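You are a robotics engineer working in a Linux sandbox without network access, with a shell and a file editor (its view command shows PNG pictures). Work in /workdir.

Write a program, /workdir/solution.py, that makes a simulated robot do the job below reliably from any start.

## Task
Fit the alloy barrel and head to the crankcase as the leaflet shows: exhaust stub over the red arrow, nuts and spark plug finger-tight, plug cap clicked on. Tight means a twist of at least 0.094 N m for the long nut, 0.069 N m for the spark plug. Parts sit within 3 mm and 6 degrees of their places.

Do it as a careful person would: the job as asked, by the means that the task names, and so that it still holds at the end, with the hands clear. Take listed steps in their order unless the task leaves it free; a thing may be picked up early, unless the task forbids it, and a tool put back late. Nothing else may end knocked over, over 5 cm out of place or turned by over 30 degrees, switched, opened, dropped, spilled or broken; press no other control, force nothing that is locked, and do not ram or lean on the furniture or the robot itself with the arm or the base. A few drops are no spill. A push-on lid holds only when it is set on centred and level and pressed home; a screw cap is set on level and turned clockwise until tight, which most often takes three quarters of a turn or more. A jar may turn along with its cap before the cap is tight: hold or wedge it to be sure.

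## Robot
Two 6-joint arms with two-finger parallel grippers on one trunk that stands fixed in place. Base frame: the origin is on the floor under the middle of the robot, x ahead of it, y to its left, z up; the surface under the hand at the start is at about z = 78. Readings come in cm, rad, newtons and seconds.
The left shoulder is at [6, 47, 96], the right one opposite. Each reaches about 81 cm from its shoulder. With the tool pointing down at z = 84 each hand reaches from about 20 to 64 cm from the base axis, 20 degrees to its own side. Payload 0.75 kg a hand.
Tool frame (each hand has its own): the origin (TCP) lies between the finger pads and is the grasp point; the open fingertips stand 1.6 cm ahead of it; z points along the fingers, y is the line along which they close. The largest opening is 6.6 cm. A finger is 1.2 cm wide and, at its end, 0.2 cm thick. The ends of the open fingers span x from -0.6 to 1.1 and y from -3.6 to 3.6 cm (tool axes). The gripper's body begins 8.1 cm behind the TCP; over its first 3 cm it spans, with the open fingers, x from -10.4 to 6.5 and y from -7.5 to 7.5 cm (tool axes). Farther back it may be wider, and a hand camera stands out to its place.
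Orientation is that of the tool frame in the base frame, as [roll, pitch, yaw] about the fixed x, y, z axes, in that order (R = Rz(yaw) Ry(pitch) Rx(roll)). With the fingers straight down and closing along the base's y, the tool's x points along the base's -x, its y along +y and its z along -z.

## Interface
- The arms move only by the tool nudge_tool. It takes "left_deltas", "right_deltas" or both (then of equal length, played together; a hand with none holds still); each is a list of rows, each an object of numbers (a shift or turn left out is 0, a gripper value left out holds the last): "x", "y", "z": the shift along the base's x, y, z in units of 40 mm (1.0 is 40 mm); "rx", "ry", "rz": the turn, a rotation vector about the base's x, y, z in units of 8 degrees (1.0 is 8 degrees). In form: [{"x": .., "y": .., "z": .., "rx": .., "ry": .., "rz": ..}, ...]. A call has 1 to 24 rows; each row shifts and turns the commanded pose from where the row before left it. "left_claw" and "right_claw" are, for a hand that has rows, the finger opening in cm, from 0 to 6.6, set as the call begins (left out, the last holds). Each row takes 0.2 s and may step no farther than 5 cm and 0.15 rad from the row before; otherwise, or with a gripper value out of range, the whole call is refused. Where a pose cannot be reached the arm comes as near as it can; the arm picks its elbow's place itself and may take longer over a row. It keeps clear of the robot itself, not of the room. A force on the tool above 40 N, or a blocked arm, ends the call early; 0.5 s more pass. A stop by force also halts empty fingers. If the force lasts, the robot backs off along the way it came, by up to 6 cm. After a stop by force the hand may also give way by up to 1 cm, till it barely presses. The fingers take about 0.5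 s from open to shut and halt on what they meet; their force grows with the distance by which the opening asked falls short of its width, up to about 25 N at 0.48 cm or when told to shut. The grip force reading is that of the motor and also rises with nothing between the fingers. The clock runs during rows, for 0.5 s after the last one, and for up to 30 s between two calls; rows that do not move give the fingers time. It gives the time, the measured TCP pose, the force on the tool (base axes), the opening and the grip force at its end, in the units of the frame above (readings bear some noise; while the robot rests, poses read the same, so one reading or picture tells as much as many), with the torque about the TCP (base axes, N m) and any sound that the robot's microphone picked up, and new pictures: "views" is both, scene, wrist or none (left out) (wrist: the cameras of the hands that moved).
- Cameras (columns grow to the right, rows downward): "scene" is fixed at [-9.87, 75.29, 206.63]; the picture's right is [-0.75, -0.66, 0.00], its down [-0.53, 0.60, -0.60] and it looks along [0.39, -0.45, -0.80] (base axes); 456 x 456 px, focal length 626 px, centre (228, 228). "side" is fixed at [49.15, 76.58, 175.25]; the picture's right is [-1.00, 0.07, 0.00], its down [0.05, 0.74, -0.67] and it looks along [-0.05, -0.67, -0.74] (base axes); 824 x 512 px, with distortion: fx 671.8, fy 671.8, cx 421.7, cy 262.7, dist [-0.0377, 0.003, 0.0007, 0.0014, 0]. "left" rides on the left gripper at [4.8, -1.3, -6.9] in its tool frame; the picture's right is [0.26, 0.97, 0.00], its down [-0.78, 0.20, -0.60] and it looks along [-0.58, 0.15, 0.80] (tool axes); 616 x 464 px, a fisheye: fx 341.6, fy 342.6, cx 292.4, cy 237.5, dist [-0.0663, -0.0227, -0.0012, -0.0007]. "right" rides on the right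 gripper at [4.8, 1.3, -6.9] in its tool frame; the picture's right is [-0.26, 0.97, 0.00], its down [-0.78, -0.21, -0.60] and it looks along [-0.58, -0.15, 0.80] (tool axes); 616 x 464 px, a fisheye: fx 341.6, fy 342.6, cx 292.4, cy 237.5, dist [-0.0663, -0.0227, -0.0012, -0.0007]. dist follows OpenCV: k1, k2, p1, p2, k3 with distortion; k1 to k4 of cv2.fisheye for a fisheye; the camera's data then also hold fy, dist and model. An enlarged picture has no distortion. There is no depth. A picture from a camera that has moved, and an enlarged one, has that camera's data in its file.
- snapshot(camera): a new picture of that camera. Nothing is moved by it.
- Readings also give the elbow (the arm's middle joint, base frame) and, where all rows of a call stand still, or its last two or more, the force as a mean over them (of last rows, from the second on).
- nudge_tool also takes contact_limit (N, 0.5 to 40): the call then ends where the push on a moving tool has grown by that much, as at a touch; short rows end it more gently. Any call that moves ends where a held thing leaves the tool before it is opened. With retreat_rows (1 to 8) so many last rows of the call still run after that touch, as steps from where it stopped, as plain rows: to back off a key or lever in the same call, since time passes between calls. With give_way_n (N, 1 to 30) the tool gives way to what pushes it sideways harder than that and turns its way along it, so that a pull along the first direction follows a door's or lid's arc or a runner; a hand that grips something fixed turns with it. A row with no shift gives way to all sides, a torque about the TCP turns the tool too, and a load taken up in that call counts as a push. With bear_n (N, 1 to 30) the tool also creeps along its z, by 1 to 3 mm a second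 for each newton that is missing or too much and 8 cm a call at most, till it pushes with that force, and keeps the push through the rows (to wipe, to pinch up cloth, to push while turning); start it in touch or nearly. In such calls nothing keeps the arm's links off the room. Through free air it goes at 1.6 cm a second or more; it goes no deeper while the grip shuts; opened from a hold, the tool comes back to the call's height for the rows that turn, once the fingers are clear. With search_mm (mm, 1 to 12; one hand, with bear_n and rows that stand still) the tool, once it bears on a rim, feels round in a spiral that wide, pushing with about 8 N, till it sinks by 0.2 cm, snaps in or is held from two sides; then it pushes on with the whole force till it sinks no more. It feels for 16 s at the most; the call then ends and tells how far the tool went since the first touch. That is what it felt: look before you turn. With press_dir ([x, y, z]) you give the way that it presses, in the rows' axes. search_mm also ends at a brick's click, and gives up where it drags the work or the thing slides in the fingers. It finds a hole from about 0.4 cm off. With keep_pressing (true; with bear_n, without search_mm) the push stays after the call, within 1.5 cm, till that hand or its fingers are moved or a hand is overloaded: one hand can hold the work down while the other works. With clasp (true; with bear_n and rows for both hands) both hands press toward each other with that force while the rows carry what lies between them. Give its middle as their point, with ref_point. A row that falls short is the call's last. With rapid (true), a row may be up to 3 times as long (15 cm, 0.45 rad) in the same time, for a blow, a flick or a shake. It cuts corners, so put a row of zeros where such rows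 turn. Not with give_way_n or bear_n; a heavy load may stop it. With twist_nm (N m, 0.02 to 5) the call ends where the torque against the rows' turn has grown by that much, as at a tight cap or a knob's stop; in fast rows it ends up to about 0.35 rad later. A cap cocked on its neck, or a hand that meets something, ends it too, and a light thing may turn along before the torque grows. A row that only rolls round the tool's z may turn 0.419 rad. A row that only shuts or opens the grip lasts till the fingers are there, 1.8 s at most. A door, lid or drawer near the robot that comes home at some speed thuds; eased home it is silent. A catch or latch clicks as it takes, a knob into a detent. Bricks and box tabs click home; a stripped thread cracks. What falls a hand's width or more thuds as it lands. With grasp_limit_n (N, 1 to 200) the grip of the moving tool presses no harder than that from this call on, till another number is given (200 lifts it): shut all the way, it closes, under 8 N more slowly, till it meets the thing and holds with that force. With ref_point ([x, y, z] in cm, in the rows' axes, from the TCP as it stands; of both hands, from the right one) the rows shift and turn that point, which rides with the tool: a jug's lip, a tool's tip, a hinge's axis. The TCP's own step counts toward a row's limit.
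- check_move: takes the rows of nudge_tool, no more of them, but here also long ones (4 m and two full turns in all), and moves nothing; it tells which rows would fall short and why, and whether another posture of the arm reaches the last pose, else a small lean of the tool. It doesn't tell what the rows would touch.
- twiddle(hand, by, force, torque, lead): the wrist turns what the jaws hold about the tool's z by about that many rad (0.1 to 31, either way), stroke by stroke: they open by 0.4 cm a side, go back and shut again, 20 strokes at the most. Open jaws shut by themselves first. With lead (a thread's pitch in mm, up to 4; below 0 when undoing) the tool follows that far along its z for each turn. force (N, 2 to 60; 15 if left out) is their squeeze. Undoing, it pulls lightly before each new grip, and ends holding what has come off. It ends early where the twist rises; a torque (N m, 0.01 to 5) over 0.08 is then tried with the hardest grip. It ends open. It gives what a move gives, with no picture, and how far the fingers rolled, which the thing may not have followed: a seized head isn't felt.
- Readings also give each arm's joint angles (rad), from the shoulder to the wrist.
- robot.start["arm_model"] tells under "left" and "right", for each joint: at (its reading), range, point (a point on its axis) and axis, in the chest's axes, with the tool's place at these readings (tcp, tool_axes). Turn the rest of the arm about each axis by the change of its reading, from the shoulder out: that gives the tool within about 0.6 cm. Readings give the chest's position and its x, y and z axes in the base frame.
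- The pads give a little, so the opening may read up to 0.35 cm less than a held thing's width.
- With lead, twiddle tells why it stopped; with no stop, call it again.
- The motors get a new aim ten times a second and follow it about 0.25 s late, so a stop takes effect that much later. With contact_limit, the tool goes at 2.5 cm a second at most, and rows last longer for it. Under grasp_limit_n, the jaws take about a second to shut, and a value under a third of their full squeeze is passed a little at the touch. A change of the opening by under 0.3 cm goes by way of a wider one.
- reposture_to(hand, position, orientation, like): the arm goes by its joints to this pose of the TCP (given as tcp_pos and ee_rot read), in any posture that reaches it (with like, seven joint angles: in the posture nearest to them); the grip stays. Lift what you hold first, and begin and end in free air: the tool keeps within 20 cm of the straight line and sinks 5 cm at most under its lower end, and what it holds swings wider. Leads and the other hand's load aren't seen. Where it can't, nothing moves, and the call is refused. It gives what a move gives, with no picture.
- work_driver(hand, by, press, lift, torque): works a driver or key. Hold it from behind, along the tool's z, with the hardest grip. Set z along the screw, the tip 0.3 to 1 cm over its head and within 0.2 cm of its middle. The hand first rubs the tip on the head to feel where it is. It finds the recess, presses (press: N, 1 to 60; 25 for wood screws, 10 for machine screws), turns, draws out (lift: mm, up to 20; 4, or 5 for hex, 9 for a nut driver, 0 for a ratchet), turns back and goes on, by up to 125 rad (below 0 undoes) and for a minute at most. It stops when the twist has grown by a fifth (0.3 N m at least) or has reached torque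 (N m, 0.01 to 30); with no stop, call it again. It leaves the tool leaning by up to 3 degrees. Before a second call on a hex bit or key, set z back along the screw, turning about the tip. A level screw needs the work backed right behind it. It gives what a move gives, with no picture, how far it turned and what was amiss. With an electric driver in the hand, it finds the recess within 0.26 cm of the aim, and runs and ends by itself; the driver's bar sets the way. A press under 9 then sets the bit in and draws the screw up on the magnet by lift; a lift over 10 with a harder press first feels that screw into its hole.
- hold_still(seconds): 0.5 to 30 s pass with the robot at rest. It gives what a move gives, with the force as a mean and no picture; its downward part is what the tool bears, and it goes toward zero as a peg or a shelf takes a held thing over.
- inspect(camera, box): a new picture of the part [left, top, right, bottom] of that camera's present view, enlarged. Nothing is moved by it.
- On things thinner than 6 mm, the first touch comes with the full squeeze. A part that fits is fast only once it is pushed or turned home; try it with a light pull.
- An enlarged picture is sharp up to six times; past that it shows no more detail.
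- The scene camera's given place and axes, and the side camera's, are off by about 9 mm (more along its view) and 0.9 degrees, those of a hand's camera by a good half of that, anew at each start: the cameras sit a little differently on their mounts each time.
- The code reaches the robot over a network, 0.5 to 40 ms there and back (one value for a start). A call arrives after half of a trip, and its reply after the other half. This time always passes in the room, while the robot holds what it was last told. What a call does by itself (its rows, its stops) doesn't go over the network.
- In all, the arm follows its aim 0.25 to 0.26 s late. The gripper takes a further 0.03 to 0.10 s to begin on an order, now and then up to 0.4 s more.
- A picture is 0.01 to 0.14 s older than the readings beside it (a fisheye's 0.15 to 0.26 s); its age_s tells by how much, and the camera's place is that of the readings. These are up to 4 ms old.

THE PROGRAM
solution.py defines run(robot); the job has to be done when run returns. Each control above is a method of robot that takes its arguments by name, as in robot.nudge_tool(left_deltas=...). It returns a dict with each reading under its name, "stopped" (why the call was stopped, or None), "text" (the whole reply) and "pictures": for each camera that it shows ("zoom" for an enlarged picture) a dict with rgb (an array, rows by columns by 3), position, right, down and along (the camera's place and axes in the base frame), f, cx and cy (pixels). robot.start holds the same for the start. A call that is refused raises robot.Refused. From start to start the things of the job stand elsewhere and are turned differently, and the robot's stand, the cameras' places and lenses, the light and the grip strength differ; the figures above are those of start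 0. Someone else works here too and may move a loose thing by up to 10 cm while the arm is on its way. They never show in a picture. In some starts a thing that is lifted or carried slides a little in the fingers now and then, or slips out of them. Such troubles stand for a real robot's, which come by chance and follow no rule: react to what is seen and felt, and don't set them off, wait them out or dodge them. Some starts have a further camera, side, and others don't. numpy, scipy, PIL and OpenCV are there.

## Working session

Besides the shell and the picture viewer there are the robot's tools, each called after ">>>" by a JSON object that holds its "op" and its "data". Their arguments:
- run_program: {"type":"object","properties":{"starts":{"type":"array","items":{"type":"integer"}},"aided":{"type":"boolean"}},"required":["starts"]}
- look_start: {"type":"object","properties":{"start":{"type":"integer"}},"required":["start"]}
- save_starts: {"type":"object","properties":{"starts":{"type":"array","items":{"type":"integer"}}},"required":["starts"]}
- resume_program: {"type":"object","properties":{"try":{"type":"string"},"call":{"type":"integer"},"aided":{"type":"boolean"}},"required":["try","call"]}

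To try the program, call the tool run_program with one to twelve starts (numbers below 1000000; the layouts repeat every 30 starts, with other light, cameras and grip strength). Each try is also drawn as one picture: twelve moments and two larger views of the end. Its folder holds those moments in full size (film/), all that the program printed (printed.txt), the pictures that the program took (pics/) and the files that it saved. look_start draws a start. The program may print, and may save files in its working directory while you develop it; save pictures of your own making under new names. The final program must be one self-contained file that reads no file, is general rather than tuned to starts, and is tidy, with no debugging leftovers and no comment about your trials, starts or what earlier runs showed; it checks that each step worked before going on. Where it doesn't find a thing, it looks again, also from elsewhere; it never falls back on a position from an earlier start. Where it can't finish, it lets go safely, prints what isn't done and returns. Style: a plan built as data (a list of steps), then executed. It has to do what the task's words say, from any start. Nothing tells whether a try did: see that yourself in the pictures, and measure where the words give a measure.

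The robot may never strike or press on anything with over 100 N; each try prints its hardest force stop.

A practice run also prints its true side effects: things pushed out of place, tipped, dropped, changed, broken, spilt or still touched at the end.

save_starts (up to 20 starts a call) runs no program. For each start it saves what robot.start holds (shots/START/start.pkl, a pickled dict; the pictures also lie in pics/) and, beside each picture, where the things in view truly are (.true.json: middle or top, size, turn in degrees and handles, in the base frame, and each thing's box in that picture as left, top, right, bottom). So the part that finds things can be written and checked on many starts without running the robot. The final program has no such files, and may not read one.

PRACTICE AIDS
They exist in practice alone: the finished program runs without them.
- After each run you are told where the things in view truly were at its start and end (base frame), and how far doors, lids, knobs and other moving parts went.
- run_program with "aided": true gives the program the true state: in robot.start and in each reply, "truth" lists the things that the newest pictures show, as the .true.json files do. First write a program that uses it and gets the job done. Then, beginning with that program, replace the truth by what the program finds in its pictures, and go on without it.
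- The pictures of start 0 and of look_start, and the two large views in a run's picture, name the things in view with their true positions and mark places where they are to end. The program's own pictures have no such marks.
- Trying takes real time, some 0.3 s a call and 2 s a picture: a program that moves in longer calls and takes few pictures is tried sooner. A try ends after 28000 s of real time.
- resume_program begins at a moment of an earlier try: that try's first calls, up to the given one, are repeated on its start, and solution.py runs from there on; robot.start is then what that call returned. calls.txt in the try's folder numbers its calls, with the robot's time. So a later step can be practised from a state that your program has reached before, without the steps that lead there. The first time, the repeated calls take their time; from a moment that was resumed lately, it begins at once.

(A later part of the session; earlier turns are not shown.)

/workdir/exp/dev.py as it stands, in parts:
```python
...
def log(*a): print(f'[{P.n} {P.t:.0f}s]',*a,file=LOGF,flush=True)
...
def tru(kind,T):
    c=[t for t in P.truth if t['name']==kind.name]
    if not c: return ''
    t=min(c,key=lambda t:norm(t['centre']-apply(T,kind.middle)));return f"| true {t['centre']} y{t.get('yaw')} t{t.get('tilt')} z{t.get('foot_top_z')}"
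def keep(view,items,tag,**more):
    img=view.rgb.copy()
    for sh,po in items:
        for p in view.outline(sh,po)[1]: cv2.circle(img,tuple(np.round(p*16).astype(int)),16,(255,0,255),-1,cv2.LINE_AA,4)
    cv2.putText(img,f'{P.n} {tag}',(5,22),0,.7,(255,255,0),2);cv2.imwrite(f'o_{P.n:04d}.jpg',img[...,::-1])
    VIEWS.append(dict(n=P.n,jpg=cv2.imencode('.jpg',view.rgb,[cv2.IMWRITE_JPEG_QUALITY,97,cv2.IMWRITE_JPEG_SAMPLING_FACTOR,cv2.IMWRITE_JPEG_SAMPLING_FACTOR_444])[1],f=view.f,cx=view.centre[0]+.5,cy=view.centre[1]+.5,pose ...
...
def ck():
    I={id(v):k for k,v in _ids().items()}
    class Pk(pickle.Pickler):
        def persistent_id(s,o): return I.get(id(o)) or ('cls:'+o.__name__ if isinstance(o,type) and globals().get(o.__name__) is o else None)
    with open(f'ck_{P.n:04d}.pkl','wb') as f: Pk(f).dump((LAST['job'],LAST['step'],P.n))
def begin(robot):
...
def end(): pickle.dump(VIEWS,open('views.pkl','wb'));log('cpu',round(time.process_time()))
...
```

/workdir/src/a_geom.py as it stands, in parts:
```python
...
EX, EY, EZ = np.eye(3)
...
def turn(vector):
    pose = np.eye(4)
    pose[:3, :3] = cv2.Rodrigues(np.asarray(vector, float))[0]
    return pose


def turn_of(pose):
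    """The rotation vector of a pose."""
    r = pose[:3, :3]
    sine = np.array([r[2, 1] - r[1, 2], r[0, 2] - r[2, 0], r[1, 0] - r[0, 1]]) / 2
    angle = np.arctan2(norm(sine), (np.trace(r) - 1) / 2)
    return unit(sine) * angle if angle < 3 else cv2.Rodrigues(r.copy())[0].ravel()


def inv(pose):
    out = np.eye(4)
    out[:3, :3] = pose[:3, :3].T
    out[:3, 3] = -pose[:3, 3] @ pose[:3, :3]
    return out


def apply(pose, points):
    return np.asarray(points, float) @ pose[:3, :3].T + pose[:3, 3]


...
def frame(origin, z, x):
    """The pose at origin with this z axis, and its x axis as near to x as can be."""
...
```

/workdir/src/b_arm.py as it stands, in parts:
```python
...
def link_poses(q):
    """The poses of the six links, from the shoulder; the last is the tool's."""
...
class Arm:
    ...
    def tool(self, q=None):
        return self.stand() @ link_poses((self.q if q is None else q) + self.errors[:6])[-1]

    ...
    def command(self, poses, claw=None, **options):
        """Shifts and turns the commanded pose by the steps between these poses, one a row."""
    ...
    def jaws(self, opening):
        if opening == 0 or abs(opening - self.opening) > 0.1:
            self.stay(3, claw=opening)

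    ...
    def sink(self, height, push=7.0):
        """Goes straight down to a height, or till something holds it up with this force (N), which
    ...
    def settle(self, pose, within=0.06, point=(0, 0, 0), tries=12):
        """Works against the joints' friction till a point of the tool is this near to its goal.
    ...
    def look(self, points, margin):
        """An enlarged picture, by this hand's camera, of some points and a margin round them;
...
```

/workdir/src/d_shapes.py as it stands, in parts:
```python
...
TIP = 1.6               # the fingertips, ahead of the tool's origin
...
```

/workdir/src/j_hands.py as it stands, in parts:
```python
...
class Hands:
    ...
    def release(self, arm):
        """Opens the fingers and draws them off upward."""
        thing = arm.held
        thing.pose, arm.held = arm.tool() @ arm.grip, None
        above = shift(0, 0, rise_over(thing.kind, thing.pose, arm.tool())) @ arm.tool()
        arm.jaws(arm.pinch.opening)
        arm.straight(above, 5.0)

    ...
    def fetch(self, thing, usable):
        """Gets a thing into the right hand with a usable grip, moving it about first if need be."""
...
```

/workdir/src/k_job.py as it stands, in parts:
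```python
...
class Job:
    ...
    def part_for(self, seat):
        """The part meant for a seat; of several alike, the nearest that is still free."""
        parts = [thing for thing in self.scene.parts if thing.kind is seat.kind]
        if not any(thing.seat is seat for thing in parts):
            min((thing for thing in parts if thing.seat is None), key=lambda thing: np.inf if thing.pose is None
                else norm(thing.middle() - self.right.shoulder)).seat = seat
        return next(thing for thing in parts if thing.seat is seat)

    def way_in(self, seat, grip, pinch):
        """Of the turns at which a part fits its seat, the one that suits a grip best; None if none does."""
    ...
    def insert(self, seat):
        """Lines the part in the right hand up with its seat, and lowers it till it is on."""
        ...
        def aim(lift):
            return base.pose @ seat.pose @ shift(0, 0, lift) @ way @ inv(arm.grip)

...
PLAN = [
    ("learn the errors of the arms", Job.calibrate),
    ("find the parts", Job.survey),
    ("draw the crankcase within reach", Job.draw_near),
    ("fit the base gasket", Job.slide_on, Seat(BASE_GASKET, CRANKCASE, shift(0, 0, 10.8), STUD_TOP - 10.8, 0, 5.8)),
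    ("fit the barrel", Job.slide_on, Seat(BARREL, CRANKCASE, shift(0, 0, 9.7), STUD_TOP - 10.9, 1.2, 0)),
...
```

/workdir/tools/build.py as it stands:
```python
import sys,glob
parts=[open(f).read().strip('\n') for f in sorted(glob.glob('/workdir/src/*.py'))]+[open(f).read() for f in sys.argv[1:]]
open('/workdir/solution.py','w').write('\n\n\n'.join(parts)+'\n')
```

```bash
cd /workdir && cat exp/dev.py exp/r1.py exp/r4.py fix.py resume.txt tools/fake.py tools/log.sh tools/sub.py
```

```text
import pickle,os,time,glob,traceback
np.set_printoptions(suppress=True,linewidth=200,precision=2)
class Proxy:
    def __init__(s,r): s.r=r;s.n=0;s.start=r.start;s.Refused=r.Refused;s.truth=r.start.get('truth',[]);s.t=r.start['t']
    def __getattr__(s,k):
        def f(**a):
            s.n+=1;o=getattr(s.r,k)(**a);s.t=o.get('t',s.t)
            if o.get('truth') and k=='inspect': s.truth=o['truth']
            tx=[l for l in o['text'].split('\n') if l and not l.startswith(('left_','right_','t:','chest','truth'))] if k not in('inspect','snapshot') else []
            if o.get('stopped') or k not in('nudge_tool','inspect','snapshot') or any('sound' in l.lower() or 'heard' in l.lower() for l in tx): log(' ',k,{x:y for x,y in a.items() if 'deltas' not in x},'|'.join(l for l in tx if 'joints allow' not in l)[:600])
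            return o
        return f
LOGF=open('log.txt','w')
def log(*a): print(f'[{P.n} {P.t:.0f}s]',*a,file=LOGF,flush=True)
def pp(kind,T): return f'{apply(T,kind.middle)} y{yaw_of(T)/DEG:.1f} t{tilt_of(T)/DEG:.1f}'
def tru(kind,T):
    c=[t for t in P.truth if t['name']==kind.name]
    if not c: return ''
    t=min(c,key=lambda t:norm(t['centre']-apply(T,kind.middle)));return f"| true {t['centre']} y{t.get('yaw')} t{t.get('tilt')} z{t.get('foot_top_z')}"
def keep(view,items,tag,**more):
    img=view.rgb.copy()
    for sh,po in items:
        for p in view.outline(sh,po)[1]: cv2.circle(img,tuple(np.round(p*16).astype(int)),16,(255,0,255),-1,cv2.LINE_AA,4)
    cv2.putText(img,f'{P.n} {tag}',(5,22),0,.7,(255,255,0),2);cv2.imwrite(f'o_{P.n:04d}.jpg',img[...,::-1])
    VIEWS.append(dict(n=P.n,jpg=cv2.imencode('.jpg',view.rgb,[cv2.IMWRITE_JPEG_QUALITY,97,cv2.IMWRITE_JPEG_SAMPLING_FACTOR,cv2.IMWRITE_JPEG_SAMPLING_FACTOR_444])[1],f=view.f,cx=view.centre[0]+.5,cy=view.centre[1]+.5,pose=view.pose,tag=tag,fit=[po for _,po in items],truth=P.truth,**more))
VIEWS=[];LAST={}
def patch(cls,name):
    old=getattr(cls,name)
    def deco(f): setattr(cls,name,lambda *a,**k:f(old,*a,**k))
    return deco
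_refit=refit
def refit(*a,**k):
    LAST['fit']=_refit(*a,**k);return LAST['fit']
@patch(Sight,'refit')
def _(old,s,arm,thing,poses,*a,**k):
    v,f=old(s,arm,thing,poses,*a,**k)
    if v is None: log('   refit',thing.kind.name,'out of view');return v,f
    g=LAST['fit'];held=arm.held is thing;K=thing.kind;R=arm.tool()[:3,:3] if held else np.eye(3)
    keep(v,[(K.shape,g.pose)],f'{K.name} {merit(g):.2f}',kind=K.name,tool=arm.tool(),w=arm.opening,held=held,start=poses[0])
    log('   grip' if held else '   refit',arm.side[0],K.name,f'm{merit(g):.2f} n{g.count}','' if f else 'BAD','d',(apply(g.pose,K.middle)-apply(poses[0],K.middle))@R,(turn_of(g.pose@inv(poses[0]))@R/DEG).round(1),pp(K,g.pose),tru(K,g.pose),f'w{arm.opening}' if held else '')
    return v,f
@patch(Sight,'convinces')
def _(old,s,arm,v,K,g):
    r=old(s,arm,v,K,g);keep(v,[(K.shape,g.pose)],f'? {K.name} {merit(g):.2f} {r}',kind=K.name,tool=arm.tool(),w=arm.opening,wood=s.woods[arm]);log('   examine',arm.side[0],K.name,f'm{merit(g):.2f} n{g.count}',r,pp(K,g.pose),tru(K,g.pose));return r
@patch(Sight,'identify')
def _(old,s,arm,v,missing,*a):
    keep(v,[],'sweep',tool=arm.tool(),w=arm.opening,wood=s.woods[arm],board=s.scene.board.pose);log('  sweep',arm.side[0],v.on_level(v.size/2,79.2)[0],[t.kind.name for t in missing]);return old(s,arm,v,missing,*a)
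@patch(Hands,'pick')
def _(old,s,arm,thing,pinch):
    ck();log(' PICK',arm.side,thing.kind.name,pp(thing.kind,thing.pose),f'lean {180-tilt_of(thing.pose@pinch.pose)/DEG:.0f} final {pinch.final}');old(s,arm,thing,pinch);log('   closed',arm.opening,'of',round(pinch.width,2))
@patch(Hands,'release')
def _(old,s,arm,*a):
    log(' RELEASE',arm.held.kind.name,pp(arm.held.kind,arm.tool()@arm.grip),'w',arm.opening,'F',arm.force);return old(s,arm,*a)
@patch(Arm,'settle')
def _(old,s,pose,within=.06,point=(0,0,0),*a,**k):
    n=P.n;r=old(s,pose,within,point,*a,**k);log('   settle',r,P.n-n,apply(s.tool(),point)-apply(pose,point),(turn_of(s.tool()@inv(pose))/DEG).round(1));return r
@patch(Arm,'sink')
def _(old,s,*a,**k):
    T=s.tool();r=old(s,*a,**k);log('   sink left',round(r,2),'moved',(s.tool()-T)[:3,3],(turn_of(s.tool()@inv(T))/DEG).round(1),'F',s.force);return r
@patch(Job,'insert')
def _(old,s,seat,*a):
    ck();log(' INSERT',seat.kind.name);return old(s,seat,*a)
@patch(Sight,'sight_fingers')
def _(old,s,arm):
    r=old(s,arm);log('   fingers',arm.side,r,arm.errors[9:12],arm.errors[12:]/DEG);return r
def _ids(): return {**{k.name:k for k in PARTS+[CRANKCASE,WORKPLACE]},'robot':P,**{f'seat{i}':s[2] for i,s in enumerate(PLAN) if len(s)>2}}
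def ck():
    I={id(v):k for k,v in _ids().items()}
    class Pk(pickle.Pickler):
        def persistent_id(s,o): return I.get(id(o)) or ('cls:'+o.__name__ if isinstance(o,type) and globals().get(o.__name__) is o else None)
    with open(f'ck_{P.n:04d}.pkl','wb') as f: Pk(f).dump((LAST['job'],LAST['step'],P.n))
def begin(robot):
    global P
    P=Proxy(robot)
    if robot.start['t']>0:
        I=_ids()
        class Un(pickle.Unpickler):
            def persistent_load(s,k): return globals()[k[4:]] if k.startswith('cls:') else I[k]
        job,step,P.n=Un(open(open('/workdir/resume.txt').read().strip(),'rb')).load()
        if os.path.exists('/workdir/fix.py'): exec(open('/workdir/fix.py').read(),globals(),dict(job=job))
        for a in job.scene.arms:
            q=a.q
            if 'left_tcp_pos' in robot.start: a.take(robot.start);log('resumed',a.side,(a.q-q)*1000)
    else: job,step=Job(P),0
    LAST.update(job=job,step=step);return job,step
def end(): pickle.dump(VIEWS,open('views.pkl','wb'));log('cpu',round(time.process_time()))
def steps(job,first,last):
    for i in range(first,last):
        name,f,*a=PLAN[i];LAST['step']=i;ck();log('STEP',i,name)
        for attempt in range(2):
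            try: f(job,*a);break
            except Setback as e: log('SETBACK',e)
        else: return False
        if i==0: log([(a.errors[:6]/DEG).round(1) for a in job.scene.arms],pp(WORKPLACE,job.scene.board.pose))
    LAST['step']=last;ck();return True
def run(robot):
    job,step=begin(robot)
    try: steps(job,step,7)
    except Exception: log(traceback.format_exc())
    end()
def peek(arm,th,tag=''):
    v=arm.look(apply(arm.tool(),[0,0,1.5]),3);keep(v,[],tag);log('   peek',tag,arm.tool()[:3,3],f'roll {arm.q[5]:.2f} w{arm.opening} F',arm.force,arm.reply.get('right_wrist_torque'),tru(th.kind,arm.tool()))
def run(robot):
    job,step=begin(robot);sc=job.scene;arm=job.right;H=job.hands;e=sc.engine
    try:
        arm.held=None;arm.jaws(3.5);arm.lift(4)
        for k in (3,4,5): job.part_for(PLAN[k][2]).pose=e.pose@PLAN[k][2].pose
        steps(job,6,7)
        seat=PLAN[7][2];th=job.part_for(seat)
        H.fetch(th,lambda g,p:job.way_in(seat,g,p) is not None)
        try: job.insert(seat._replace(release=0.0)) if 0 else job.insert(seat)
        except Setback as ex: log(ex)
        peek(arm,th,'on');ck()
        arm.sink(arm.tool()[2,3]-1.0);peek(arm,th,'pushed');ck()
        for k in range(4):
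            arm.take(P.twiddle(hand='right',by=6.28,force=15,torque=0.12,lead=1.0));arm.restart();peek(arm,th,'tw')
    except Exception: log(traceback.format_exc()[-600:])
    ck();end()
if not hasattr(job,'fixed'):
    job.fixed=True
    job.right.errors[8]+=0.12
    for k,p in enumerate(job.sight.calibration.places): job.sight.calibration.places[k]=shift(0,0,.12)@p
    for k in job.sight.calibration.levels:
        if job.sight.calibration.levels[k]==BOARD_TOP: job.sight.calibration.levels[k]+=.2
    for t in job.scene.parts:
        if t.kind is CAP: t.pose=flat(33.7,27.6,78)
/workdir/runs/024_start152/ck_0474.pkl
exec(open('/workdir/tools/env.py').read())
sys.path.insert(0,'/workdir/tools');from lay import things
from scipy.spatial.transform import Rotation as Rot
class Fake:
    def __init__(s,n):
        s.start=pickle.load(open(f'/workdir/shots/{n}/start.pkl','rb'));s.r={k:v for k,v in s.start.items() if k not in('pictures',)};s.r['stopped']=None;s.n=0;s.t=0
    def nudge_tool(s,**k):
        h='left' if 'left_deltas' in k else 'right';a=s.arms[h];T=a.__dict__.setdefault('T',link_poses(a.q)[-1]);s.n+=1
        for row in k[h+'_deltas']:
            d=np.array([row[x] for x in ROW_KEYS])*ROW_UNITS;assert norm(d[:3])<5 and norm(d[3:])<.15,d;T=moved(T,d);s.t+=.2
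        a.T=T;q=joints_for(T);s.t+=.5
        s.r[h+'_joint angles']=np.insert(q*np.where(np.equal(JOINT_AXES,2),-a.outward,1),2,0);s.r[h+'_tcp_pos']=T[:3,3]+a.shoulder;s.r[h+'_ee_rot']=Rot.from_matrix(T[:3,:3]).as_euler('xyz')
        if h+'_claw' in k: s.r[h+'_gripper_width']=k[h+'_claw'] or s.w
        return dict(s.r)
PLAY[:]=0
def truepose(t,kind,B=None):
    c=np.array(t['centre']);yaw=t['yaw']*DEG;tilt=t.get('tilt') or 0
    if tilt>70: return flat(*c[:2],78 if c[2]<79.4 else 79.2,yaw)@kind.rests[1]
    P=flat(*c[:2],t['foot_top_z'][0],yaw)
    if kind is BARREL: P=P@shift(0,.65,0)
    if tilt: m=apply(P,kind.middle);m[2]=c[2];P=shift(m)@turn(EY*tilt*DEG)@turn(EZ*yaw)@shift(-kind.middle)
    return P
def make(n,verbose=True):
    robot=Fake(n);job=Job(robot);robot.arms={a.side:a for a in job.scene.arms};sc=job.scene
    for t in things(n):
        if 'board' in t['name']: sc.board.pose=flat(*t['centre'][:2],BOARD_TOP,(t['yaw']+90)*DEG)
        th=next((x for x in [sc.engine]+sc.parts if x.kind.name==t['name'] and x.pose is None),None)
        if th: th.pose=truepose(t,th.kind)
    for a in sc.arms: a.follow([np.r_[a.q[0],sc.home(a)[1:5],a.q[5]]])
    sc.surveyed=True
    return robot,job
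Sight.measure=Sight.measure_grip=lambda *a,**k:True
Sight.relocate=lambda s,arm,th,poses,*a:setattr(th,"pose",flat(*poses[0][:2,3],79.2,yaw_of(poses[0]))) or True
Sight.refit=lambda *a,**k:(None,None)
Sight.find_arrow=Sight.sight_mark=lambda *a,**k:None
LOG=[]
_pick,_rel=Hands.pick,Hands.release
def pick(s,arm,thing,pinch):
    arm.robot.w=pinch.width;T=thing.pose@pinch.pose;LOG.append(f'{arm.side[0].upper()}:{thing.kind.name.split()[-1][:6]}({thing.middle()[0]:.0f},{thing.middle()[1]:.0f})L{180-tilt_of(T)/DEG:.0f}');_pick(s,arm,thing,pinch)
def rel(s,arm):
    th=arm.held;_rel(s,arm);m=th.middle();LOG[-1]+='!' if m[2]>89.5 and th.kind is not CRANKCASE else f'>({m[0]:.0f},{m[1]:.0f})'+('_' if tilt_of(th.pose)>1 else '')
Hands.pick,Hands.release=pick,rel
if __name__=='__main__':
  for n in map(int,sys.argv[1:]):
    robot,job=make(n);LOG.clear();t0=time.time()
    try:
        for name,f,*a in PLAN[2:]: f(job,*a)
        res='ok'
    except Setback as e: res=f'FAIL {name}: {e}'
    print(n,res,f'cpu {time.time()-t0:.0f} calls {robot.n} t {robot.t:.0f}',' '.join(LOG),flush=True)
#!/bin/bash
# last run's log, compact
d=${1:-$(ls -d /workdir/runs/* | tail -1)}
sed -E 's/ +/ /g; s/\[ /[/g; s/ \]/]/g; s/-0\.( |\])/0\1/g; s/, /,/g' $d/log.txt | cut -c1-${W:-230}
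def sub(f,a,b,n=1):
    f=f if '/' in f else __import__('glob').glob(f'/workdir/src/{f}_*.py')[0]
    s=open(f).read();assert a in s,(f,a);open(f,'w').write(s.replace(a,b,n))
def between(f,a,b,new):
    f=f if '/' in f else __import__('glob').glob(f'/workdir/src/{f}_*.py')[0]
    s=open(f).read();i=s.index(a);j=s.index(b,i+1) if b else len(s);open(f,'w').write(s[:i]+new+s[j:])
```

```bash
cd /workdir && ls runs | tail -4; ls runs/025_start152 | head -50; W=500 tools/log.sh runs/025_start152 | tail -22; tail -12 runs/025_start152/calls.txt | cut -c1-200
```

```text
022_start152
023_start152
024_start152
025_start152
calls.txt
ck_0476.pkl
ck_0494.pkl
ck_0519.pkl
ck_0533.pkl
ck_0557.pkl
ck_0562.pkl
ck_0574.pkl
film
film.png
log.txt
o_0480.jpg
o_0494.jpg
o_0497.jpg
o_0498.jpg
o_0523.jpg
o_0533.jpg
o_0536.jpg
o_0537.jpg
o_0557.jpg
o_0562.jpg
o_0565.jpg
o_0568.jpg
o_0571.jpg
o_0574.jpg
pics
printed.txt
solution.py
views.pkl
[529 679s] sink left 0.01 moved [-0.01 0.05 -1.83] [0.1 0 0.] F [1.3 0.1 2.5]
[529 679s] settle True 0 [-0.01 0.01 0.02] [-0.3 -0.1 -0.2]
[530 680s] closed 1.4 of 1.4
[533 683s] grip r long nut m0.97 n139 d [-0.11 -0.04 0] [0.3 -0.8 -0.5] [39.6 -9.4 83.72] y-0.9 t0.1 | true [39.2,-9.4,83.8] y-61.0 t1 z[82.3,85.3] w1.4
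[533 683s] INSERT long nut
[536 687s] grip r long nut m0.94 n135 d [-0.1 -0.01 -0.01] [0 0.1 0.3] [45.1 -24.12 104.03] y-20.3 t0.4 | true [44.7,-24.1,104.2] y-80.0 t0 z[102.7,105.7] w1.4
[537 687s] refit r crankcase m0.92 n187 d [-0.01 0.03 -0.01] [0. 0. 0] [47.93 -26.83 89.17] y99.8 t0.3 | true [47.6,-26.7,89.2] y100.0 t0 z[79.2,99.3] 
[553 699s] settle True 15 [-0.03 -0.02 0.24] [0.3 0. 0]
[555 701s] sink left -0.18 moved [0 0. -0.92] [0.1 -0.1 -0.1] F [7.2 4.9 2.4]
[555 701s] sink left -0.18 moved [0. 0. 0.] [0. 0. 0.] F [7.2 4.9 2.4]
[557 702s] peek on [44.66 -24.62 102.2] roll -0.16 w1.4 F [7.47 3.95 2.06] [-0.04,0.19,0.0] | true [44.3,-24.5,100.7] y-80.0 t1 z[99.2,102.2]
[560 705s] sink left 0.62 moved [0.06 0.03 -0.37] [0.4 -0.9 0] F [2.7 0.8 0.4]
[562 706s] peek pushed [44.72 -24.59 101.84] roll -0.16 w1.4 F [2.28 1.15 -1.48] [0.1,-0.03,-0.04] | true [44.4,-24.5,100.3] y-80.0 t0 z[98.8,101.8]
[563 774s] twiddle {'hand': 'right','by': 6.28,'force': 15,'torque': 0.12,'lead': 1.0} fingers rolled: 5.829|strokes: 5
[565 774s] peek tw [44.62 -24.55 101.37] roll 2.66 w6.59 F [2.86 1.91 1.88] [-0.02,0.18,0.01] | true [44.4,-24.5,100.2] y-33.0 t0 z[98.7,101.7]
[566 778s] twiddle {'hand': 'right','by': 6.28,'force': 15,'torque': 0.12,'lead': 1.0} fingers rolled: 0.0|strokes: 0|stopped: the grip shut on nothing
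[568 778s] peek tw [44.69 -24.64 101.38] roll 2.64 w1.22 F [1.49 0.82 2.41] [-0.06,0.24,0.0] | true [44.4,-24.5,100.2] y-32.0 t0 z[98.7,101.7]
[569 803s] twiddle {'hand': 'right','by': 6.28,'force': 15,'torque': 0.12,'lead': 1.0} fingers rolled: 0.0|strokes: 0|stopped: the grip shut on nothing
[571 804s] peek tw [45. -25.63 101.29] roll 2.16 w1.78 F [-8.86 -4.62 -1.69] [0.08,-0.26,0.42] | true [44.4,-24.5,100.2] y-43.0 t0 z[98.7,101.7]
[572 806s] twiddle {'hand': 'right','by': 6.28,'force': 15,'torque': 0.12,'lead': 1.0} fingers rolled: 0.0|strokes: 0|stopped: the jaws are shut,and hold nothing
[574 807s] peek tw [45.02 -25.66 101.29] roll 2.13 w1.73 F [-4.19 -1.92 1.78] [-0.09,-0.04,0.43] | true [44.4,-24.4,100.2] y-38.0 t0 z[98.7,101.7]
[574 807s] cpu 2
563 773.5 s twiddle
564 774.2 s nudge_tool
565 774.2 s inspect
566 777.5 s twiddle
567 778.2 s nudge_tool
568 778.3 s inspect
569 802.8 s twiddle
570 804.0 s nudge_tool
571 804.0 s inspect
572 806.0 s twiddle
573 807.3 s nudge_tool
574 807.3 s inspect
```

```bash
cd /workdir && cat > exp/r5.py <<'EOF'
def peek(arm,th,tag=''):
    v=arm.look(apply(arm.tool(),[0,0,1.5]),3);keep(v,[],tag,tool=arm.tool(),w=arm.opening);log('   peek',tag,arm.tool()[:3,3],f'roll {arm.q[5]:.2f} w{arm.opening} F',arm.force,arm.reply.get('right_wrist_torque'),tru(th.kind,arm.tool()))
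def roll(arm,by,pace=.4,**o):
    n=int(abs(by)/pace)+1
    arm.command([arm.aim@turn(EZ*by*k/n) for k in range(n+1)],**o)
    log('   roll',round(by,2),f'q {arm.q[5]:.3f} lag',(turn_of(inv(link_poses(arm.q)[-1])@arm.aim)*1000).round(0),'M',arm.reply['right_wrist_torque'],'F',arm.force,apply(arm.tool(),EZ*TIP),'w',arm.opening)
def run(robot):
    job,step=begin(robot);sc=job.scene;arm=job.right;H=job.hands;e=sc.engine
    try:
        seat=PLAN[7][2];th=job.part_for(seat);log('stud',apply(e.pose,seat.pose[:3,3]),'grip',arm.grip[:3,3])
        for k in range(3): roll(arm,.98)
        peek(arm,th)
        for s in range(7):
            arm.jaws(2.3);roll(arm,-5*np.pi/3)
            T=frame(apply(e.pose,[*seat.pose[:2,3],21.1+TIP]),-e.pose[:3,2],arm.tool()[:3,0])
            arm.settle(T,.1,EZ*TIP,5);ck();arm.jaws(0)
            for k in range(5):
                roll(arm,np.pi/3,.27,twist_nm=.15)
                if arm.reply['stopped']: break
            st=arm.reply['stopped'];peek(arm,th)
            if st: break
    except Exception: log(traceback.format_exc()[-600:])
    ck();end()
EOF
python3 tools/build.py exp/dev.py exp/r5.py; echo /workdir/runs/025_start152/ck_0562.pkl > resume.txt
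```

```text
(no output)
```

>>> {"op": "resume_program", "data": {"try": "025_start152", "call": 562, "aided": true}}

```text
start 152: the program ran to its end; ended at 812 s after 80 calls; force stops 0; side effects: te nut is still touched; picture: runs/026_start152/film.png
truly, at the start (base frame, cm): crankcase middle [56.3, -11.2, 89.1], turned 93.0 degrees; base gasket middle [36.2, 11.5, 80.1], turned -84.0 degrees; alloy barrel middle [56.7, -27.3, 83.2], turned 92.0 degrees; copper head gasket middle [50.0, 11.0, 80.0], turned -98.0 degrees; cylinder head middle [32.3, -22.7, 80.7], turned 158.0 degrees; long nut middle [54.5, 27.9, 79.5], turned 27.0 degrees; long nut middle [28.7, -0.5, 79.5], turned 78.0 degrees; long nut middle [50.1, 19.5, 80.7], turned 16.0 degrees; long nut middle [44.7, -8.9, 80.7], turned -1.0 degrees; spark plug middle [40.2, 27.6, 81.2], turned 57.0 degrees; plug cap middle [33.5, 27.8, 80.5], turned -50.0 degrees; engine parts board middle [44.0, -6.0, 79.3], turned -90.0 degrees; engine leaflet middle [68.4, 21.8, 91.3], turned -89.0 degrees
truly, at the end (base frame, cm): crankcase middle [47.6, -26.7, 89.2], turned 100.0 degrees; alloy barrel middle [48.2, -26.6, 92.9], turned 100.0 degrees; copper head gasket middle [47.6, -26.8, 97.0], turned -81.0 degrees; cylinder head middle [47.6, -26.7, 98.5], turned 101.0 degrees; long nut middle [54.5, 27.9, 79.5], turned 27.0 degrees; long nut middle [28.7, -0.5, 79.5], turned 78.0 degrees; long nut middle [50.0, 19.2, 80.7], turned 16.0 degrees; long nut middle [44.4, -24.4, 99.7], turned -157.0 degrees; spark plug middle [40.2, 27.6, 81.2], turned 57.0 degrees; plug cap middle [33.5, 27.8, 80.5], turned -50.0 degrees; engine parts board middle [43.8, -6.3, 79.3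], turned -90.0 degrees; rusty flat bar middle [81.8, -19.1, 78.5], turned -152.0 degrees
truly, parts that move: vice jaw slides from 0 (shut) to 80 (open) mm: 0 at the start, 0 to 0 on the way, 0 at the end; vice screw bar turns from 0 (shut) to 200 (open) degrees: 0 at the start, 0 to 0 on the way, 0 at the end
```

```bash
cd /workdir; W=300 tools/log.sh
```

```text
[562 706s] resumed right [0.24 -0.05 0.07 0.08 0.04 0.12]
[562 706s] resumed left [-1.05 -1.37 0.8 0.93 -1.62 -1.45]
[562 706s] stud [44.73 -24.55 98.23] grip [-0.11 -0.02 3.15]
[563 707s] roll 0.98 q 0.817 lag [-9. -1. 8.] M [0.1,0.16,-0.02] F [3.3 2.1 -3.3] [44.68 -24.53 100.23] w 1.37
[564 708s] roll 0.98 q 1.799 lag [-14. 19. 11.] M [0.3,-0.16,-0.01] F [-0.9 -0.2 -9.9] [44.71 -24.51 100.2] w 1.37
[565 709s] roll 0.98 q 2.775 lag [0 30. 11.] M [0.1,-0.31,0.01] F [-0.3 -0.4 -10.2] [44.74 -24.53 100.19] w 1.37
[567 710s] peek [44.75 -24.5 101.79] roll 2.78 w1.37 F [-0.62 0.17 -9.93] [0.22,-0.28,0.03] | true [44.3,-24.5,100.3] y112.0 t0 z[98.8,101.8]
[569 715s] roll -5.24 q -2.455 lag [11. 32. -9.] M [0.08,-0.11,-0.02] F [-6.5 -4.2 -2.] [44.56 -24.81 100.68] w 2.32
[572 718s] settle True 3 [0.02 0.04 0.1] [-0.5 0 0.5]
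[574 720s] roll 1.05 q -1.415 lag [25. 11. 6.] M [-0.13,0.05,0.0] F [2.7 1. 4.4] [44.76 -24.6 100.36] w 1.38
[575 722s] roll 1.05 q -0.364 lag [14. -6. 5.] M [-0.03,0.37,0.02] F [4.1 2.4 8.3] [44.73 -24.58 100.36] w 1.38
[576 723s] roll 1.05 q 0.696 lag [-7. 2. 3.] M [0.03,0.23,0.04] F [-0.1 0.1 0.] [44.72 -24.55 100.36] w 1.38
[577 724s] roll 1.05 q 1.742 lag [-11. 22. 11.] M [-0.13,0.12,-0.02] F [-0.9 -0.2 0.4] [44.71 -24.53 100.36] w 1.38
[578 726s] roll 1.05 q 2.785 lag [2. 30. 11.] M [-0.09,0.25,0.02] F [2.9 0.9 0.1] [44.72 -24.53 100.35] w 1.39
[580 726s] peek [44.7 -24.49 101.94] roll 2.79 w1.39 F [3.02 1.06 0.15] [0.0,0.21,0.05] | true [44.3,-24.5,100.2] y175.0 t0 z[98.7,101.7]
[582 731s] roll -5.24 q -2.440 lag [15. 32. -13.] M [0.03,0.01,0.0] F [-4.9 -3.3 -1.7] [44.59 -24.67 100.48] w 2.28
[583 732s] settle True 1 [-0.06 0.01 0.13] [-0.6 -0.2 0.4]
[585 734s] roll 1.05 q -1.415 lag [33. 11. 7.] M [-0.26,0.29,-0.01] F [1.6 0.5 8.7] [44.73 -24.5 100.43] w 1.35
[586 736s] roll 1.05 q -0.363 lag [14. -6. 3.] M [-0.06,0.34,0.01] F [2.7 0.9 7.7] [44.8 -24.52 100.42] w 1.35
[587 737s] roll 1.05 q 0.696 lag [-9. 2. 2.] M [-0.07,0.2,0.01] F [0. 0.3 1.9] [44.81 -24.56 100.41] w 1.35
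[588 739s] roll 1.05 q 1.740 lag [-11. 24. 11.] M [-0.09,0.04,0.01] F [-4.7 -1.9 -0.5] [44.76 -24.61 100.39] w 1.35
[589 740s] roll 1.05 q 2.789 lag [0. 39. 5.] M [0.07,0.05,0.01] F [-6.9 -4. 0.7] [44.7 -24.59 100.37] w 1.35
[591 741s] peek [44.69 -24.55 101.97] roll 2.79 w1.35 F [-6.28 -4.3 0.26] [0.12,-0.01,0.04] | true [44.3,-24.5,100.1] y-121.0 t0 z[98.6,101.6]
[593 746s] roll -5.24 q -2.447 lag [12. 33. -6.] M [0.08,-0.17,0.0] F [-5.5 -3.8 -2.5] [44.69 -24.5 100.43] w 2.27
[593 746s] settle True 0 [-0.06 0.05 0.1] [-0.1 -0.4 0.]
[595 749s] roll 1.05 q -1.421 lag [29. 10. 13.] M [-0.26,0.21,0.02] F [1.4 0.5 8.3] [44.75 -24.49 100.45] w 1.39
[596 750s] roll 1.05 q -0.366 lag [13. -4. 6.] M [0.07,0.13,0.05] F [-1.3 -1.3 4.4] [44.82 -24.5 100.41] w 1.38
[597 751s] roll 1.05 q 0.689 lag [-8. 1. 5.] M [0.02,-0.01,0.02] F [2.1 1.5 6.2] [44.95 -24.59 100.41] w 1.21
[598 753s] roll 1.05 q 1.743 lag [-14. 24. 5.] M [-0.11,0.08,0.01] F [-5.1 -4.1 -0.1] [44.82 -24.72 100.39] w 1.23
[599 754s] roll 1.05 q 2.786 lag [2. 39. 9.] M [0.09,-0.05,0.0] F [-6.8 -4.2 -0.4] [44.64 -24.68 100.38] w 1.23
[601 755s] peek [44.62 -24.64 101.98] roll 2.79 w1.23 F [-6.36 -4.67 -0.14] [0.05,-0.06,0.0] | true [44.4,-24.5,100.0] y-40.0 t0 z[98.5,101.5]
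[603 760s] roll -5.24 q -2.444 lag [11. 31. -9.] M [0.09,-0.15,-0.01] F [-5.6 -3.1 -2.8] [44.7 -24.54 100.44] w 2.34
[603 760s] settle True 0 [-0.05 0.01 0.12] [-0.1 -0.4 0.]
[605 763s] roll 1.05 q -1.421 lag [32. 8. 14.] M [-0.33,0.23,0.01] F [1.8 0.8 8.] [44.74 -24.49 100.41] w 1.2
[606 764s] roll 1.05 q -0.364 lag [14. -3. 4.] M [0.08,0.37,0.03] F [3.2 1.3 7.] [44.8 -24.5 100.4] w 1.2
[607 766s] roll 1.05 q 0.697 lag [-12. 3. 2.] M [0.15,0.07,0.0] F [-1.1 -1.5 3.6] [44.85 -24.55 100.38] w 1.2
[608 767s] roll 1.05 q 1.745 lag [-9. 22. 6.] M [-0.05,-0.02,0.04] F [-3.8 -2.7 1.] [44.79 -24.58 100.37] w 1.2
[609 768s] roll 1.05 q 2.784 lag [1. 37. 11.] M [-0.01,0.05,0.01] F [-3.8 -2.9 0.3] [44.71 -24.58 100.35] w 1.2
[611 769s] peek [44.7 -24.53 101.96] roll 2.78 w1.2 F [-4.44 -2.5 -0.2] [0.03,0.02,0.04] | true [44.4,-24.5,99.9] y21.0 t0 z[98.4,101.4]
[613 775s] roll -5.24 q -2.449 lag [11. 33. -4.] M [0.11,-0.16,-0.02] F [-5.7 -3.9 -1.7] [44.61 -24.55 100.42] w 2.31
[614 775s] settle True 1 [-0.02 -0.08 0.13] [-0.3 -0.6 0.3]
[616 778s] roll 1.05 q -1.419 lag [35. 8. 13.] M [-0.32,0.16,-0.01] F [1.2 0.4 7.3] [44.75 -24.55 100.44] w 1.2
[617 779s] roll 1.05 q -0.372 lag [18. -11. 12.] M [-0.14,0.33,0.02] F [0.3 -0.2 8.9] [44.76 -24.54 100.42] w 1.2
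[618 781s] roll 1.05 q 0.686 lag [-9. -3. 12.] M [-0.17,0.32,0.01] F [0.6 0.8 6.9] [44.8 -24.54 100.41] w 1.19
[619 782s] roll 1.05 q 1.742 lag [-14. 19. 9.] M [-0.01,0.3,-0.01] F [-3.1 -2.6 -0.9] [44.77 -24.56 100.4] w 1.2
[620 783s] roll 1.05 q 2.786 lag [3. 39. 12.] M [0.05,-0.03,0.06] F [-6.7 -4.5 0.2] [44.76 -24.56 100.37] w 1.21
[622 784s] peek [44.73 -24.51 101.98] roll 2.79 w1.21 F [-6.32 -3.77 0.23] [0.11,-0.12,0.04] | true [44.3,-24.5,99.8] y81.0 t0 z[98.3,101.3]
[624 789s] roll -5.24 q -2.449 lag [14. 31. -4.] M [-0.03,0.1,-0.01] F [-3.5 -1.5 -0.8] [44.81 -24.61 100.48] w 2.31
[624 789s] settle True 0 [0.06 -0.06 0.15] [-0.3 -0.7 0]
[626 792s] roll 1.05 q -1.424 lag [35. 13. 14.] M [-0.29,0.17,0.02] F [0.9 0.5 8.] [44.77 -24.61 100.46] w 1.21
[627 793s] roll 1.05 q -0.370 lag [16. -4. 10.] M [-0.06,0.37,0.02] F [-0.8 -0.5 7.9] [44.74 -24.58 100.44] w 1.21
[628 795s] roll 1.05 q 0.685 lag [-12. -2. 16.] M [-0.2,0.29,0.01] F [-2.7 -1.8 1.8] [44.68 -24.52 100.43] w 1.2
[629 796s] roll 1.05 q 1.741 lag [-14. 19. 12.] M [-0.01,-0.11,0.03] F [-6.9 -3.7 -0.1] [44.74 -24.47 100.43] w 1.21
[630 797s] roll 1.05 q 2.782 lag [1. 34. 15.] M [-0.03,0.09,0.04] F [-3.1 -1.3 -0.7] [44.76 -24.49 100.4] w 1.21
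[632 798s] peek [44.74 -24.45 102.01] roll 2.78 w1.21 F [-3.34 -1.7 -0.04] [0.07,0.02,0.04] | true [44.3,-24.5,99.8] y142.0 t0 z[98.3,101.3]
[634 803s] roll -5.24 q -2.454 lag [14. 32. 1.] M [-0.05,0.13,-0.01] F [-2.5 -1.7 -0.2] [44.82 -24.57 100.47] w 2.32
[634 803s] settle True 0 [0.08 -0.02 0.14] [-0.3 -0.6 0]
[636 806s] roll 1.05 q -1.420 lag [35. 6. 13.] M [-0.15,0.06,0.03] F [-2.1 -1.6 4.9] [44.8 -24.62 100.44] w 1.21
[637 807s] roll 1.05 q -0.373 lag [18. -11. 13.] M [-0.14,0.31,0.08] F [-1.8 -1.2 7.5] [44.72 -24.58 100.42] w 1.21
[638 808s] roll 1.05 q 0.682 lag [-10. -8. 15.] M [-0.21,0.25,0.03] F [-0.4 -0.4 6.] [44.7 -24.52 100.4] w 1.2
[639 810s] roll 1.05 q 1.728 lag [-13. 19. 26.] M [-0.11,0.11,0.08] F [-3.2 -2.4 0.2] [44.72 -24.45 100.39] w 1.21
[640 811s] roll 1.05 q 2.763 lag [2. 34. 35.] M [0.09,0.0,0.24] F [-3.8 -2.5 0.7] [44.79 -24.48 100.39] w 1.22
[642 812s] peek [44.76 -24.44 102.] roll 2.77 w1.22 F [-3.78 -2.3 -0.38] [0.1,-0.05,0.16] | true [44.4,-24.4,99.7] y-157.0 t0 z[98.2,101.2]
[642 812s] cpu 1
```

```bash
cd /workdir
python3 - <<'EOF'
s=open('/workdir/exp/r5.py').read()
open('/workdir/exp/ut.py','w').write(s[:s.index('def run')])
EOF
cat > exp/r6.py <<'EOF'
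def run(robot):
    job,step=begin(robot);sc=job.scene;arm=job.right;H=job.hands;e=sc.engine
    try:
        seat=PLAN[7][2];th=job.part_for(seat)
        arm.jaws(2.3);roll(arm,-4*np.pi/3)
        T=frame(apply(e.pose,[*seat.pose[:2,3],21.1+TIP]),-e.pose[:3,2],arm.tool()[:3,0])
        arm.settle(T,.1,EZ*TIP,5);arm.jaws(0)
        for k in range(14):
            roll(arm,.03 if k<3 else .12,.27)
            if k%4==3: peek(arm,th)
        peek(arm,th);H.release(arm);th.pose=e.pose@seat.pose
        seat=PLAN[11][2];th=job.part_for(seat)
        H.fetch(th,lambda g,p:job.way_in(seat,g,p) is not None)
        try: job.insert(seat)
        except Setback as ex: log(ex)
        peek(arm,th,'on');ck()
        arm.sink(arm.tool()[2,3]-1.0);peek(arm,th,'pushed')
    except Exception: log(traceback.format_exc()[-600:])
    ck();end()
EOF
python3 tools/build.py exp/dev.py exp/ut.py exp/r6.py; echo /workdir/runs/026_start152/ck_0642.pkl > resume.txt
```

```text
(no output)
```

>>> {"op": "resume_program", "data": {"try": "026_start152", "call": 642, "aided": true}}

```text
start 152: the program ran to its end; ended at 903 s after 92 calls; force stops 0; side effects: te plug is still touched; picture: runs/027_start152/film.png
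truly, at the start (base frame, cm): crankcase middle [56.3, -11.2, 89.1], turned 93.0 degrees; base gasket middle [36.2, 11.5, 80.1], turned -84.0 degrees; alloy barrel middle [56.7, -27.3, 83.2], turned 92.0 degrees; copper head gasket middle [50.0, 11.0, 80.0], turned -98.0 degrees; cylinder head middle [32.3, -22.7, 80.7], turned 158.0 degrees; long nut middle [54.5, 27.9, 79.5], turned 27.0 degrees; long nut middle [28.7, -0.5, 79.5], turned 78.0 degrees; long nut middle [50.1, 19.5, 80.7], turned 16.0 degrees; long nut middle [44.7, -8.9, 80.7], turned -1.0 degrees; spark plug middle [40.2, 27.6, 81.2], turned 57.0 degrees; plug cap middle [33.5, 27.8, 80.5], turned -50.0 degrees; engine parts board middle [44.0, -6.0, 79.3], turned -90.0 degrees; engine leaflet middle [68.4, 21.8, 91.3], turned -89.0 degrees
truly, at the end (base frame, cm): crankcase middle [47.6, -26.7, 89.2], turned 100.0 degrees; alloy barrel middle [48.3, -26.5, 93.0], turned 100.0 degrees; cylinder head middle [47.5, -26.6, 98.6], turned 100.0 degrees; long nut middle [54.5, 27.9, 79.5], turned 27.0 degrees; long nut middle [28.7, -0.5, 79.5], turned 78.0 degrees; long nut middle [50.1, 19.2, 80.7], turned 16.0 degrees; long nut middle [44.4, -24.4, 99.7], turned 164.0 degrees; spark plug middle [47.5, -26.6, 101.3], turned 70.0 degrees; plug cap middle [33.5, 27.8, 80.5], turned -50.0 degrees; engine parts board middle [43.8, -6.3, 79.3], turned -90.0 degrees; rusty flat bar middle [81.8, -19.1, 78.5], turned -152.0 degrees; pale bristled brush middle [84.3, -22.4, 84.1], turned 54.0 degrees; dark bristled brush middle [86.5, -35.1, 78.6], turned 163.0 degrees
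truly, parts that move: parts scale tare button slides from 0 (shut) to 2 (open) mm: -0 at the start, -0 to -0 on the way, -0 at the end; top spares chest drawer slides from 0 (shut) to 315 (open) mm: 0 at the start, 0 to 0 on the way, 0 at the end
```

```bash
cd /workdir; W=220 tools/log.sh
```

```text
[642 812s] resumed right [0.24 0.08 0.17 0.08 -0.05 0.12]
[642 812s] resumed left [0.2 -0.41 0.17 -0.02 -0.65 -0.93]
[644 817s] roll -4.19 q -1.412 lag [26. 15. 4.] M [0.1,-0.19,0.01] F [-4.6 -2.7 -2.1] [44.77 -24.44 100.2] w 2.32
[647 819s] settle True 3 [0.09 -0.04 -0.01] [-0.2 0.4 0.1]
[649 821s] roll 0.03 q -1.407 lag [38. 10. 25.] M [0.05,-0.04,0.15] F [0.4 -0.2 -0.5] [44.79 -24.6 100.33] w 1.18
[650 822s] roll 0.03 q -1.379 lag [39. 9. 26.] M [0.11,-0.19,0.17] F [-4.7 -2.4 -1.9] [44.78 -24.6 100.33] w 1.18
[651 822s] roll 0.03 q -1.351 lag [39. 7. 28.] M [0.06,-0.15,0.19] F [-3.7 -2.6 -2.2] [44.78 -24.59 100.33] w 1.19
[652 823s] roll 0.12 q -1.241 lag [39. 3. 38.] M [-0.22,0.17,0.25] F [3. 0.9 2.] [44.79 -24.59 100.33] w 1.19
[654 824s] peek [44.82 -24.58 101.93] roll -1.23 w1.19 F [2.47 0.34 2.06] [-0.2,0.09,0.18] | true [44.4,-24.4,99.7] y-166.0 t0 z[98.2,101.2]
[655 824s] roll 0.12 q -1.118 lag [40. 0 36.] M [0.06,-0.14,0.25] F [-2.7 -4.1 0.3] [44.78 -24.58 100.34] w 1.21
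[656 825s] roll 0.12 q -1.001 lag [37. -5. 38.] M [-0.03,0.22,0.33] F [3.2 0.5 3.6] [44.78 -24.61 100.33] w 1.24
[657 826s] roll 0.12 q -0.877 lag [35. -11. 33.] M [-0.04,0.13,0.29] F [2. -0.3 3.1] [44.74 -24.7 100.33] w 1.32
[658 827s] roll 0.12 q -0.762 lag [31. -17. 40.] M [0.02,-0.06,0.28] F [-0.9 -2.1 2.7] [44.76 -24.76 100.34] w 1.3
[660 827s] peek [44.75 -24.74 101.94] roll -0.76 w1.3 F [-0.53 -1.99 1.89] [-0.04,-0.03,0.22] | true [44.4,-24.4,99.7] y-176.0 t0 z[98.2,101.2]
[661 828s] roll 0.12 q -0.628 lag [27. -22. 26.] M [0.04,-0.06,0.15] F [-1.4 -3.4 2.9] [44.74 -24.78 100.37] w 1.28
[662 829s] roll 0.12 q -0.527 lag [24. -24. 46.] M [-0.18,0.23,0.31] F [-0.1 -1.3 3.8] [44.62 -24.81 100.34] w 1.27
[663 830s] roll 0.12 q -0.407 lag [21. -27. 46.] M [0.1,0.02,0.34] F [-5.7 -4.9 -0.1] [44.57 -24.78 100.35] w 1.27
[664 830s] roll 0.12 q -0.293 lag [18. -30. 53.] M [-0.25,0.3,0.43] F [-0.9 -1.6 4.4] [44.53 -24.76 100.33] w 1.27
[666 831s] peek [44.54 -24.74 101.93] roll -0.27 w1.27 F [-0.89 -1.82 3.11] [-0.19,0.27,0.24] | true [44.4,-24.4,99.7] y166.0 t0 z[98.2,101.2]
[667 832s] roll 0.12 q -0.157 lag [11. -32. 40.] M [0.22,0.24,0.3] F [-5.4 -3.4 1.8] [44.5 -24.72 100.33] w 1.27
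[668 832s] roll 0.12 q -0.024 lag [7. -33. 29.] M [-0.14,0.24,0.13] F [-3. -2.2 0.9] [44.49 -24.67 100.35] w 1.2
[670 833s] peek [44.49 -24.65 101.95] roll -0.02 w1.2 F [-3.66 -2.5 1.87] [-0.13,0.24,0.11] | true [44.4,-24.4,99.7] y157.0 t0 z[98.2,101.2]
[670 833s] RELEASE long nut [44.56 -24.64 100.3] y-28.1 t0.4 w 1.2 F [-3.66 -2.5 1.87]
[672 836s] PICK left spark plug [40.78 27.47 80.92] y-2.1 t0.5 lean 15 final False
[677 843s] refit l spark plug m0.96 n186 d [-0.1 0.07 0.1] [-0.2 -0.3 0.] [40.69 27.54 81.02] y-2.1 t0.2 | true [40.2,27.6,81.2] y57.0 t0 z[78.0,84.4] 
[678 844s] settle True 0 [-0.07 -0.05 0.03] [0. 0.1 0]
[683 849s] sink left -0.09 moved [-0.01 0.13 -2.96] [0.2 0. 0.] F [0.6 -0.7 1.3]
[684 850s] closed 0.97 of 1.12
[687 852s] grip l spark plug m0.88 n93 d [-0.08 0.13 0.01] [-1.1 -1.3 -3.3] [40.67 27.77 84.68] y0.7 t2.3 | true [40.1,27.7,84.8] y57.0 t1 z[81.6,88.0] w0.97
[690 857s] grip l spark plug m0.96 n111 d [0.09 -0.2 0.] [1.8 1.4 3.9] [38.72 -6.02 84.92] y76.7 t2.6 | true [38.2,-6.0,85.1] y136.0 t3 z[81.8,88.3] w0.97
[691 858s] settle True 0 [0.02 0.03 0.25] [0.2 -0.2 -0.3]
[694 861s] sink left 0.01 moved [0 0.09 -1.38] [0.1 0.1 0.5] F [1.8 -0.5 5.9]
[694 861s] RELEASE spark plug [38.43 -5.93 82.19] y80.2 t0.3 w 0.97 F [1.8 -0.5 5.9]
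[698 864s] refit l spark plug m0.90 n183 d [0.04 0.12 -0.11] [0. -0.1 0.9] [38.45 -5.93 82.22] y80.9 t0.1 | true [37.9,-5.9,82.4] y139.0 t0 z[79.2,85.6] 
[698 864s] PICK right spark plug [38.45 -5.93 82.35] y80.9 t0.0 lean 0 final True
[703 874s] refit r spark plug m0.91 n205 d [-0.1 0.05 -0.12] [0.2 0 -0.3] [38.35 -5.88 82.23] y80.6 t0.2 | true [37.9,-5.9,82.4] y139.0 t0 z[79.2,85.6] 
[705 876s] settle True 1 [0.01 0.02 -0.04] [0.1 -0.2 0.1]
[710 881s] sink left -0.04 moved [-0.14 0.05 -2.9] [0.1 -0.1 0.1] F [0.6 0.8 2.2]
[711 882s] settle True 1 [-0.04 0.01 -0.12] [0.1 -0.4 0.2]
[712 883s] closed 0.93 of 1.12
[715 885s] grip r spark plug m0.86 n113 d [-0.07 -0.09 -0.03] [1.1 -0.4 1.4] [38.35 -5.85 85.5] y79.1 t0.8 | true [37.9,-5.9,85.6] y139.0 t1 z[82.4,88.9] w0.93
[715 885s] INSERT spark plug
[718 891s] grip r spark plug m0.92 n121 d [0.03 0 -0.07] [0.1 -0.4 0] [48.22 -26.51 105.41] y10.0 t1.8 | true [47.8,-26.4,105.5] y70.0 t1 z[102.3,108.8] w0.93
[719 891s] refit r cylinder head m0.90 n290 d [-0.03 0.07 -0.02] [-0.9 -1.2 0.3] [47.93 -26.78 98.5] y100.2 t1.6 | true [47.5,-26.7,98.6] y100.0 t2 z[96.8,100.3] 
[724 896s] settle True 4 [-0.02 0.03 -0.01] [0.4 0.1 0.]
[726 898s] sink left -0.04 moved [0.01 -0.03 -0.83] [0.2 -0.3 0] F [10. 4.3 1.9]
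[726 898s] sink left -0.04 moved [0. 0. 0.] [0. 0. 0.] F [10. 4.3 1.9]
[728 898s] peek on [47.8 -26.74 103.12] roll 0.24 w0.93 F [8.84 4.01 1.8] [-0.13,0.13,0.01] | true [47.4,-26.7,101.6] y70.0 t1 z[98.4,104.9]
[732 902s] sink left 0.61 moved [0.01 -0.02 -0.37] [0.7 -1.6 0.] F [1.2 0. -1.5]
[734 903s] peek pushed [47.81 -26.75 102.74] roll 0.24 w0.94 F [5.31 2.47 -0.56] [-0.24,0.09,-0.01] | true [47.5,-26.6,101.3] y70.0 t2 z[98.0,104.5]
[734 903s] cpu 2
```

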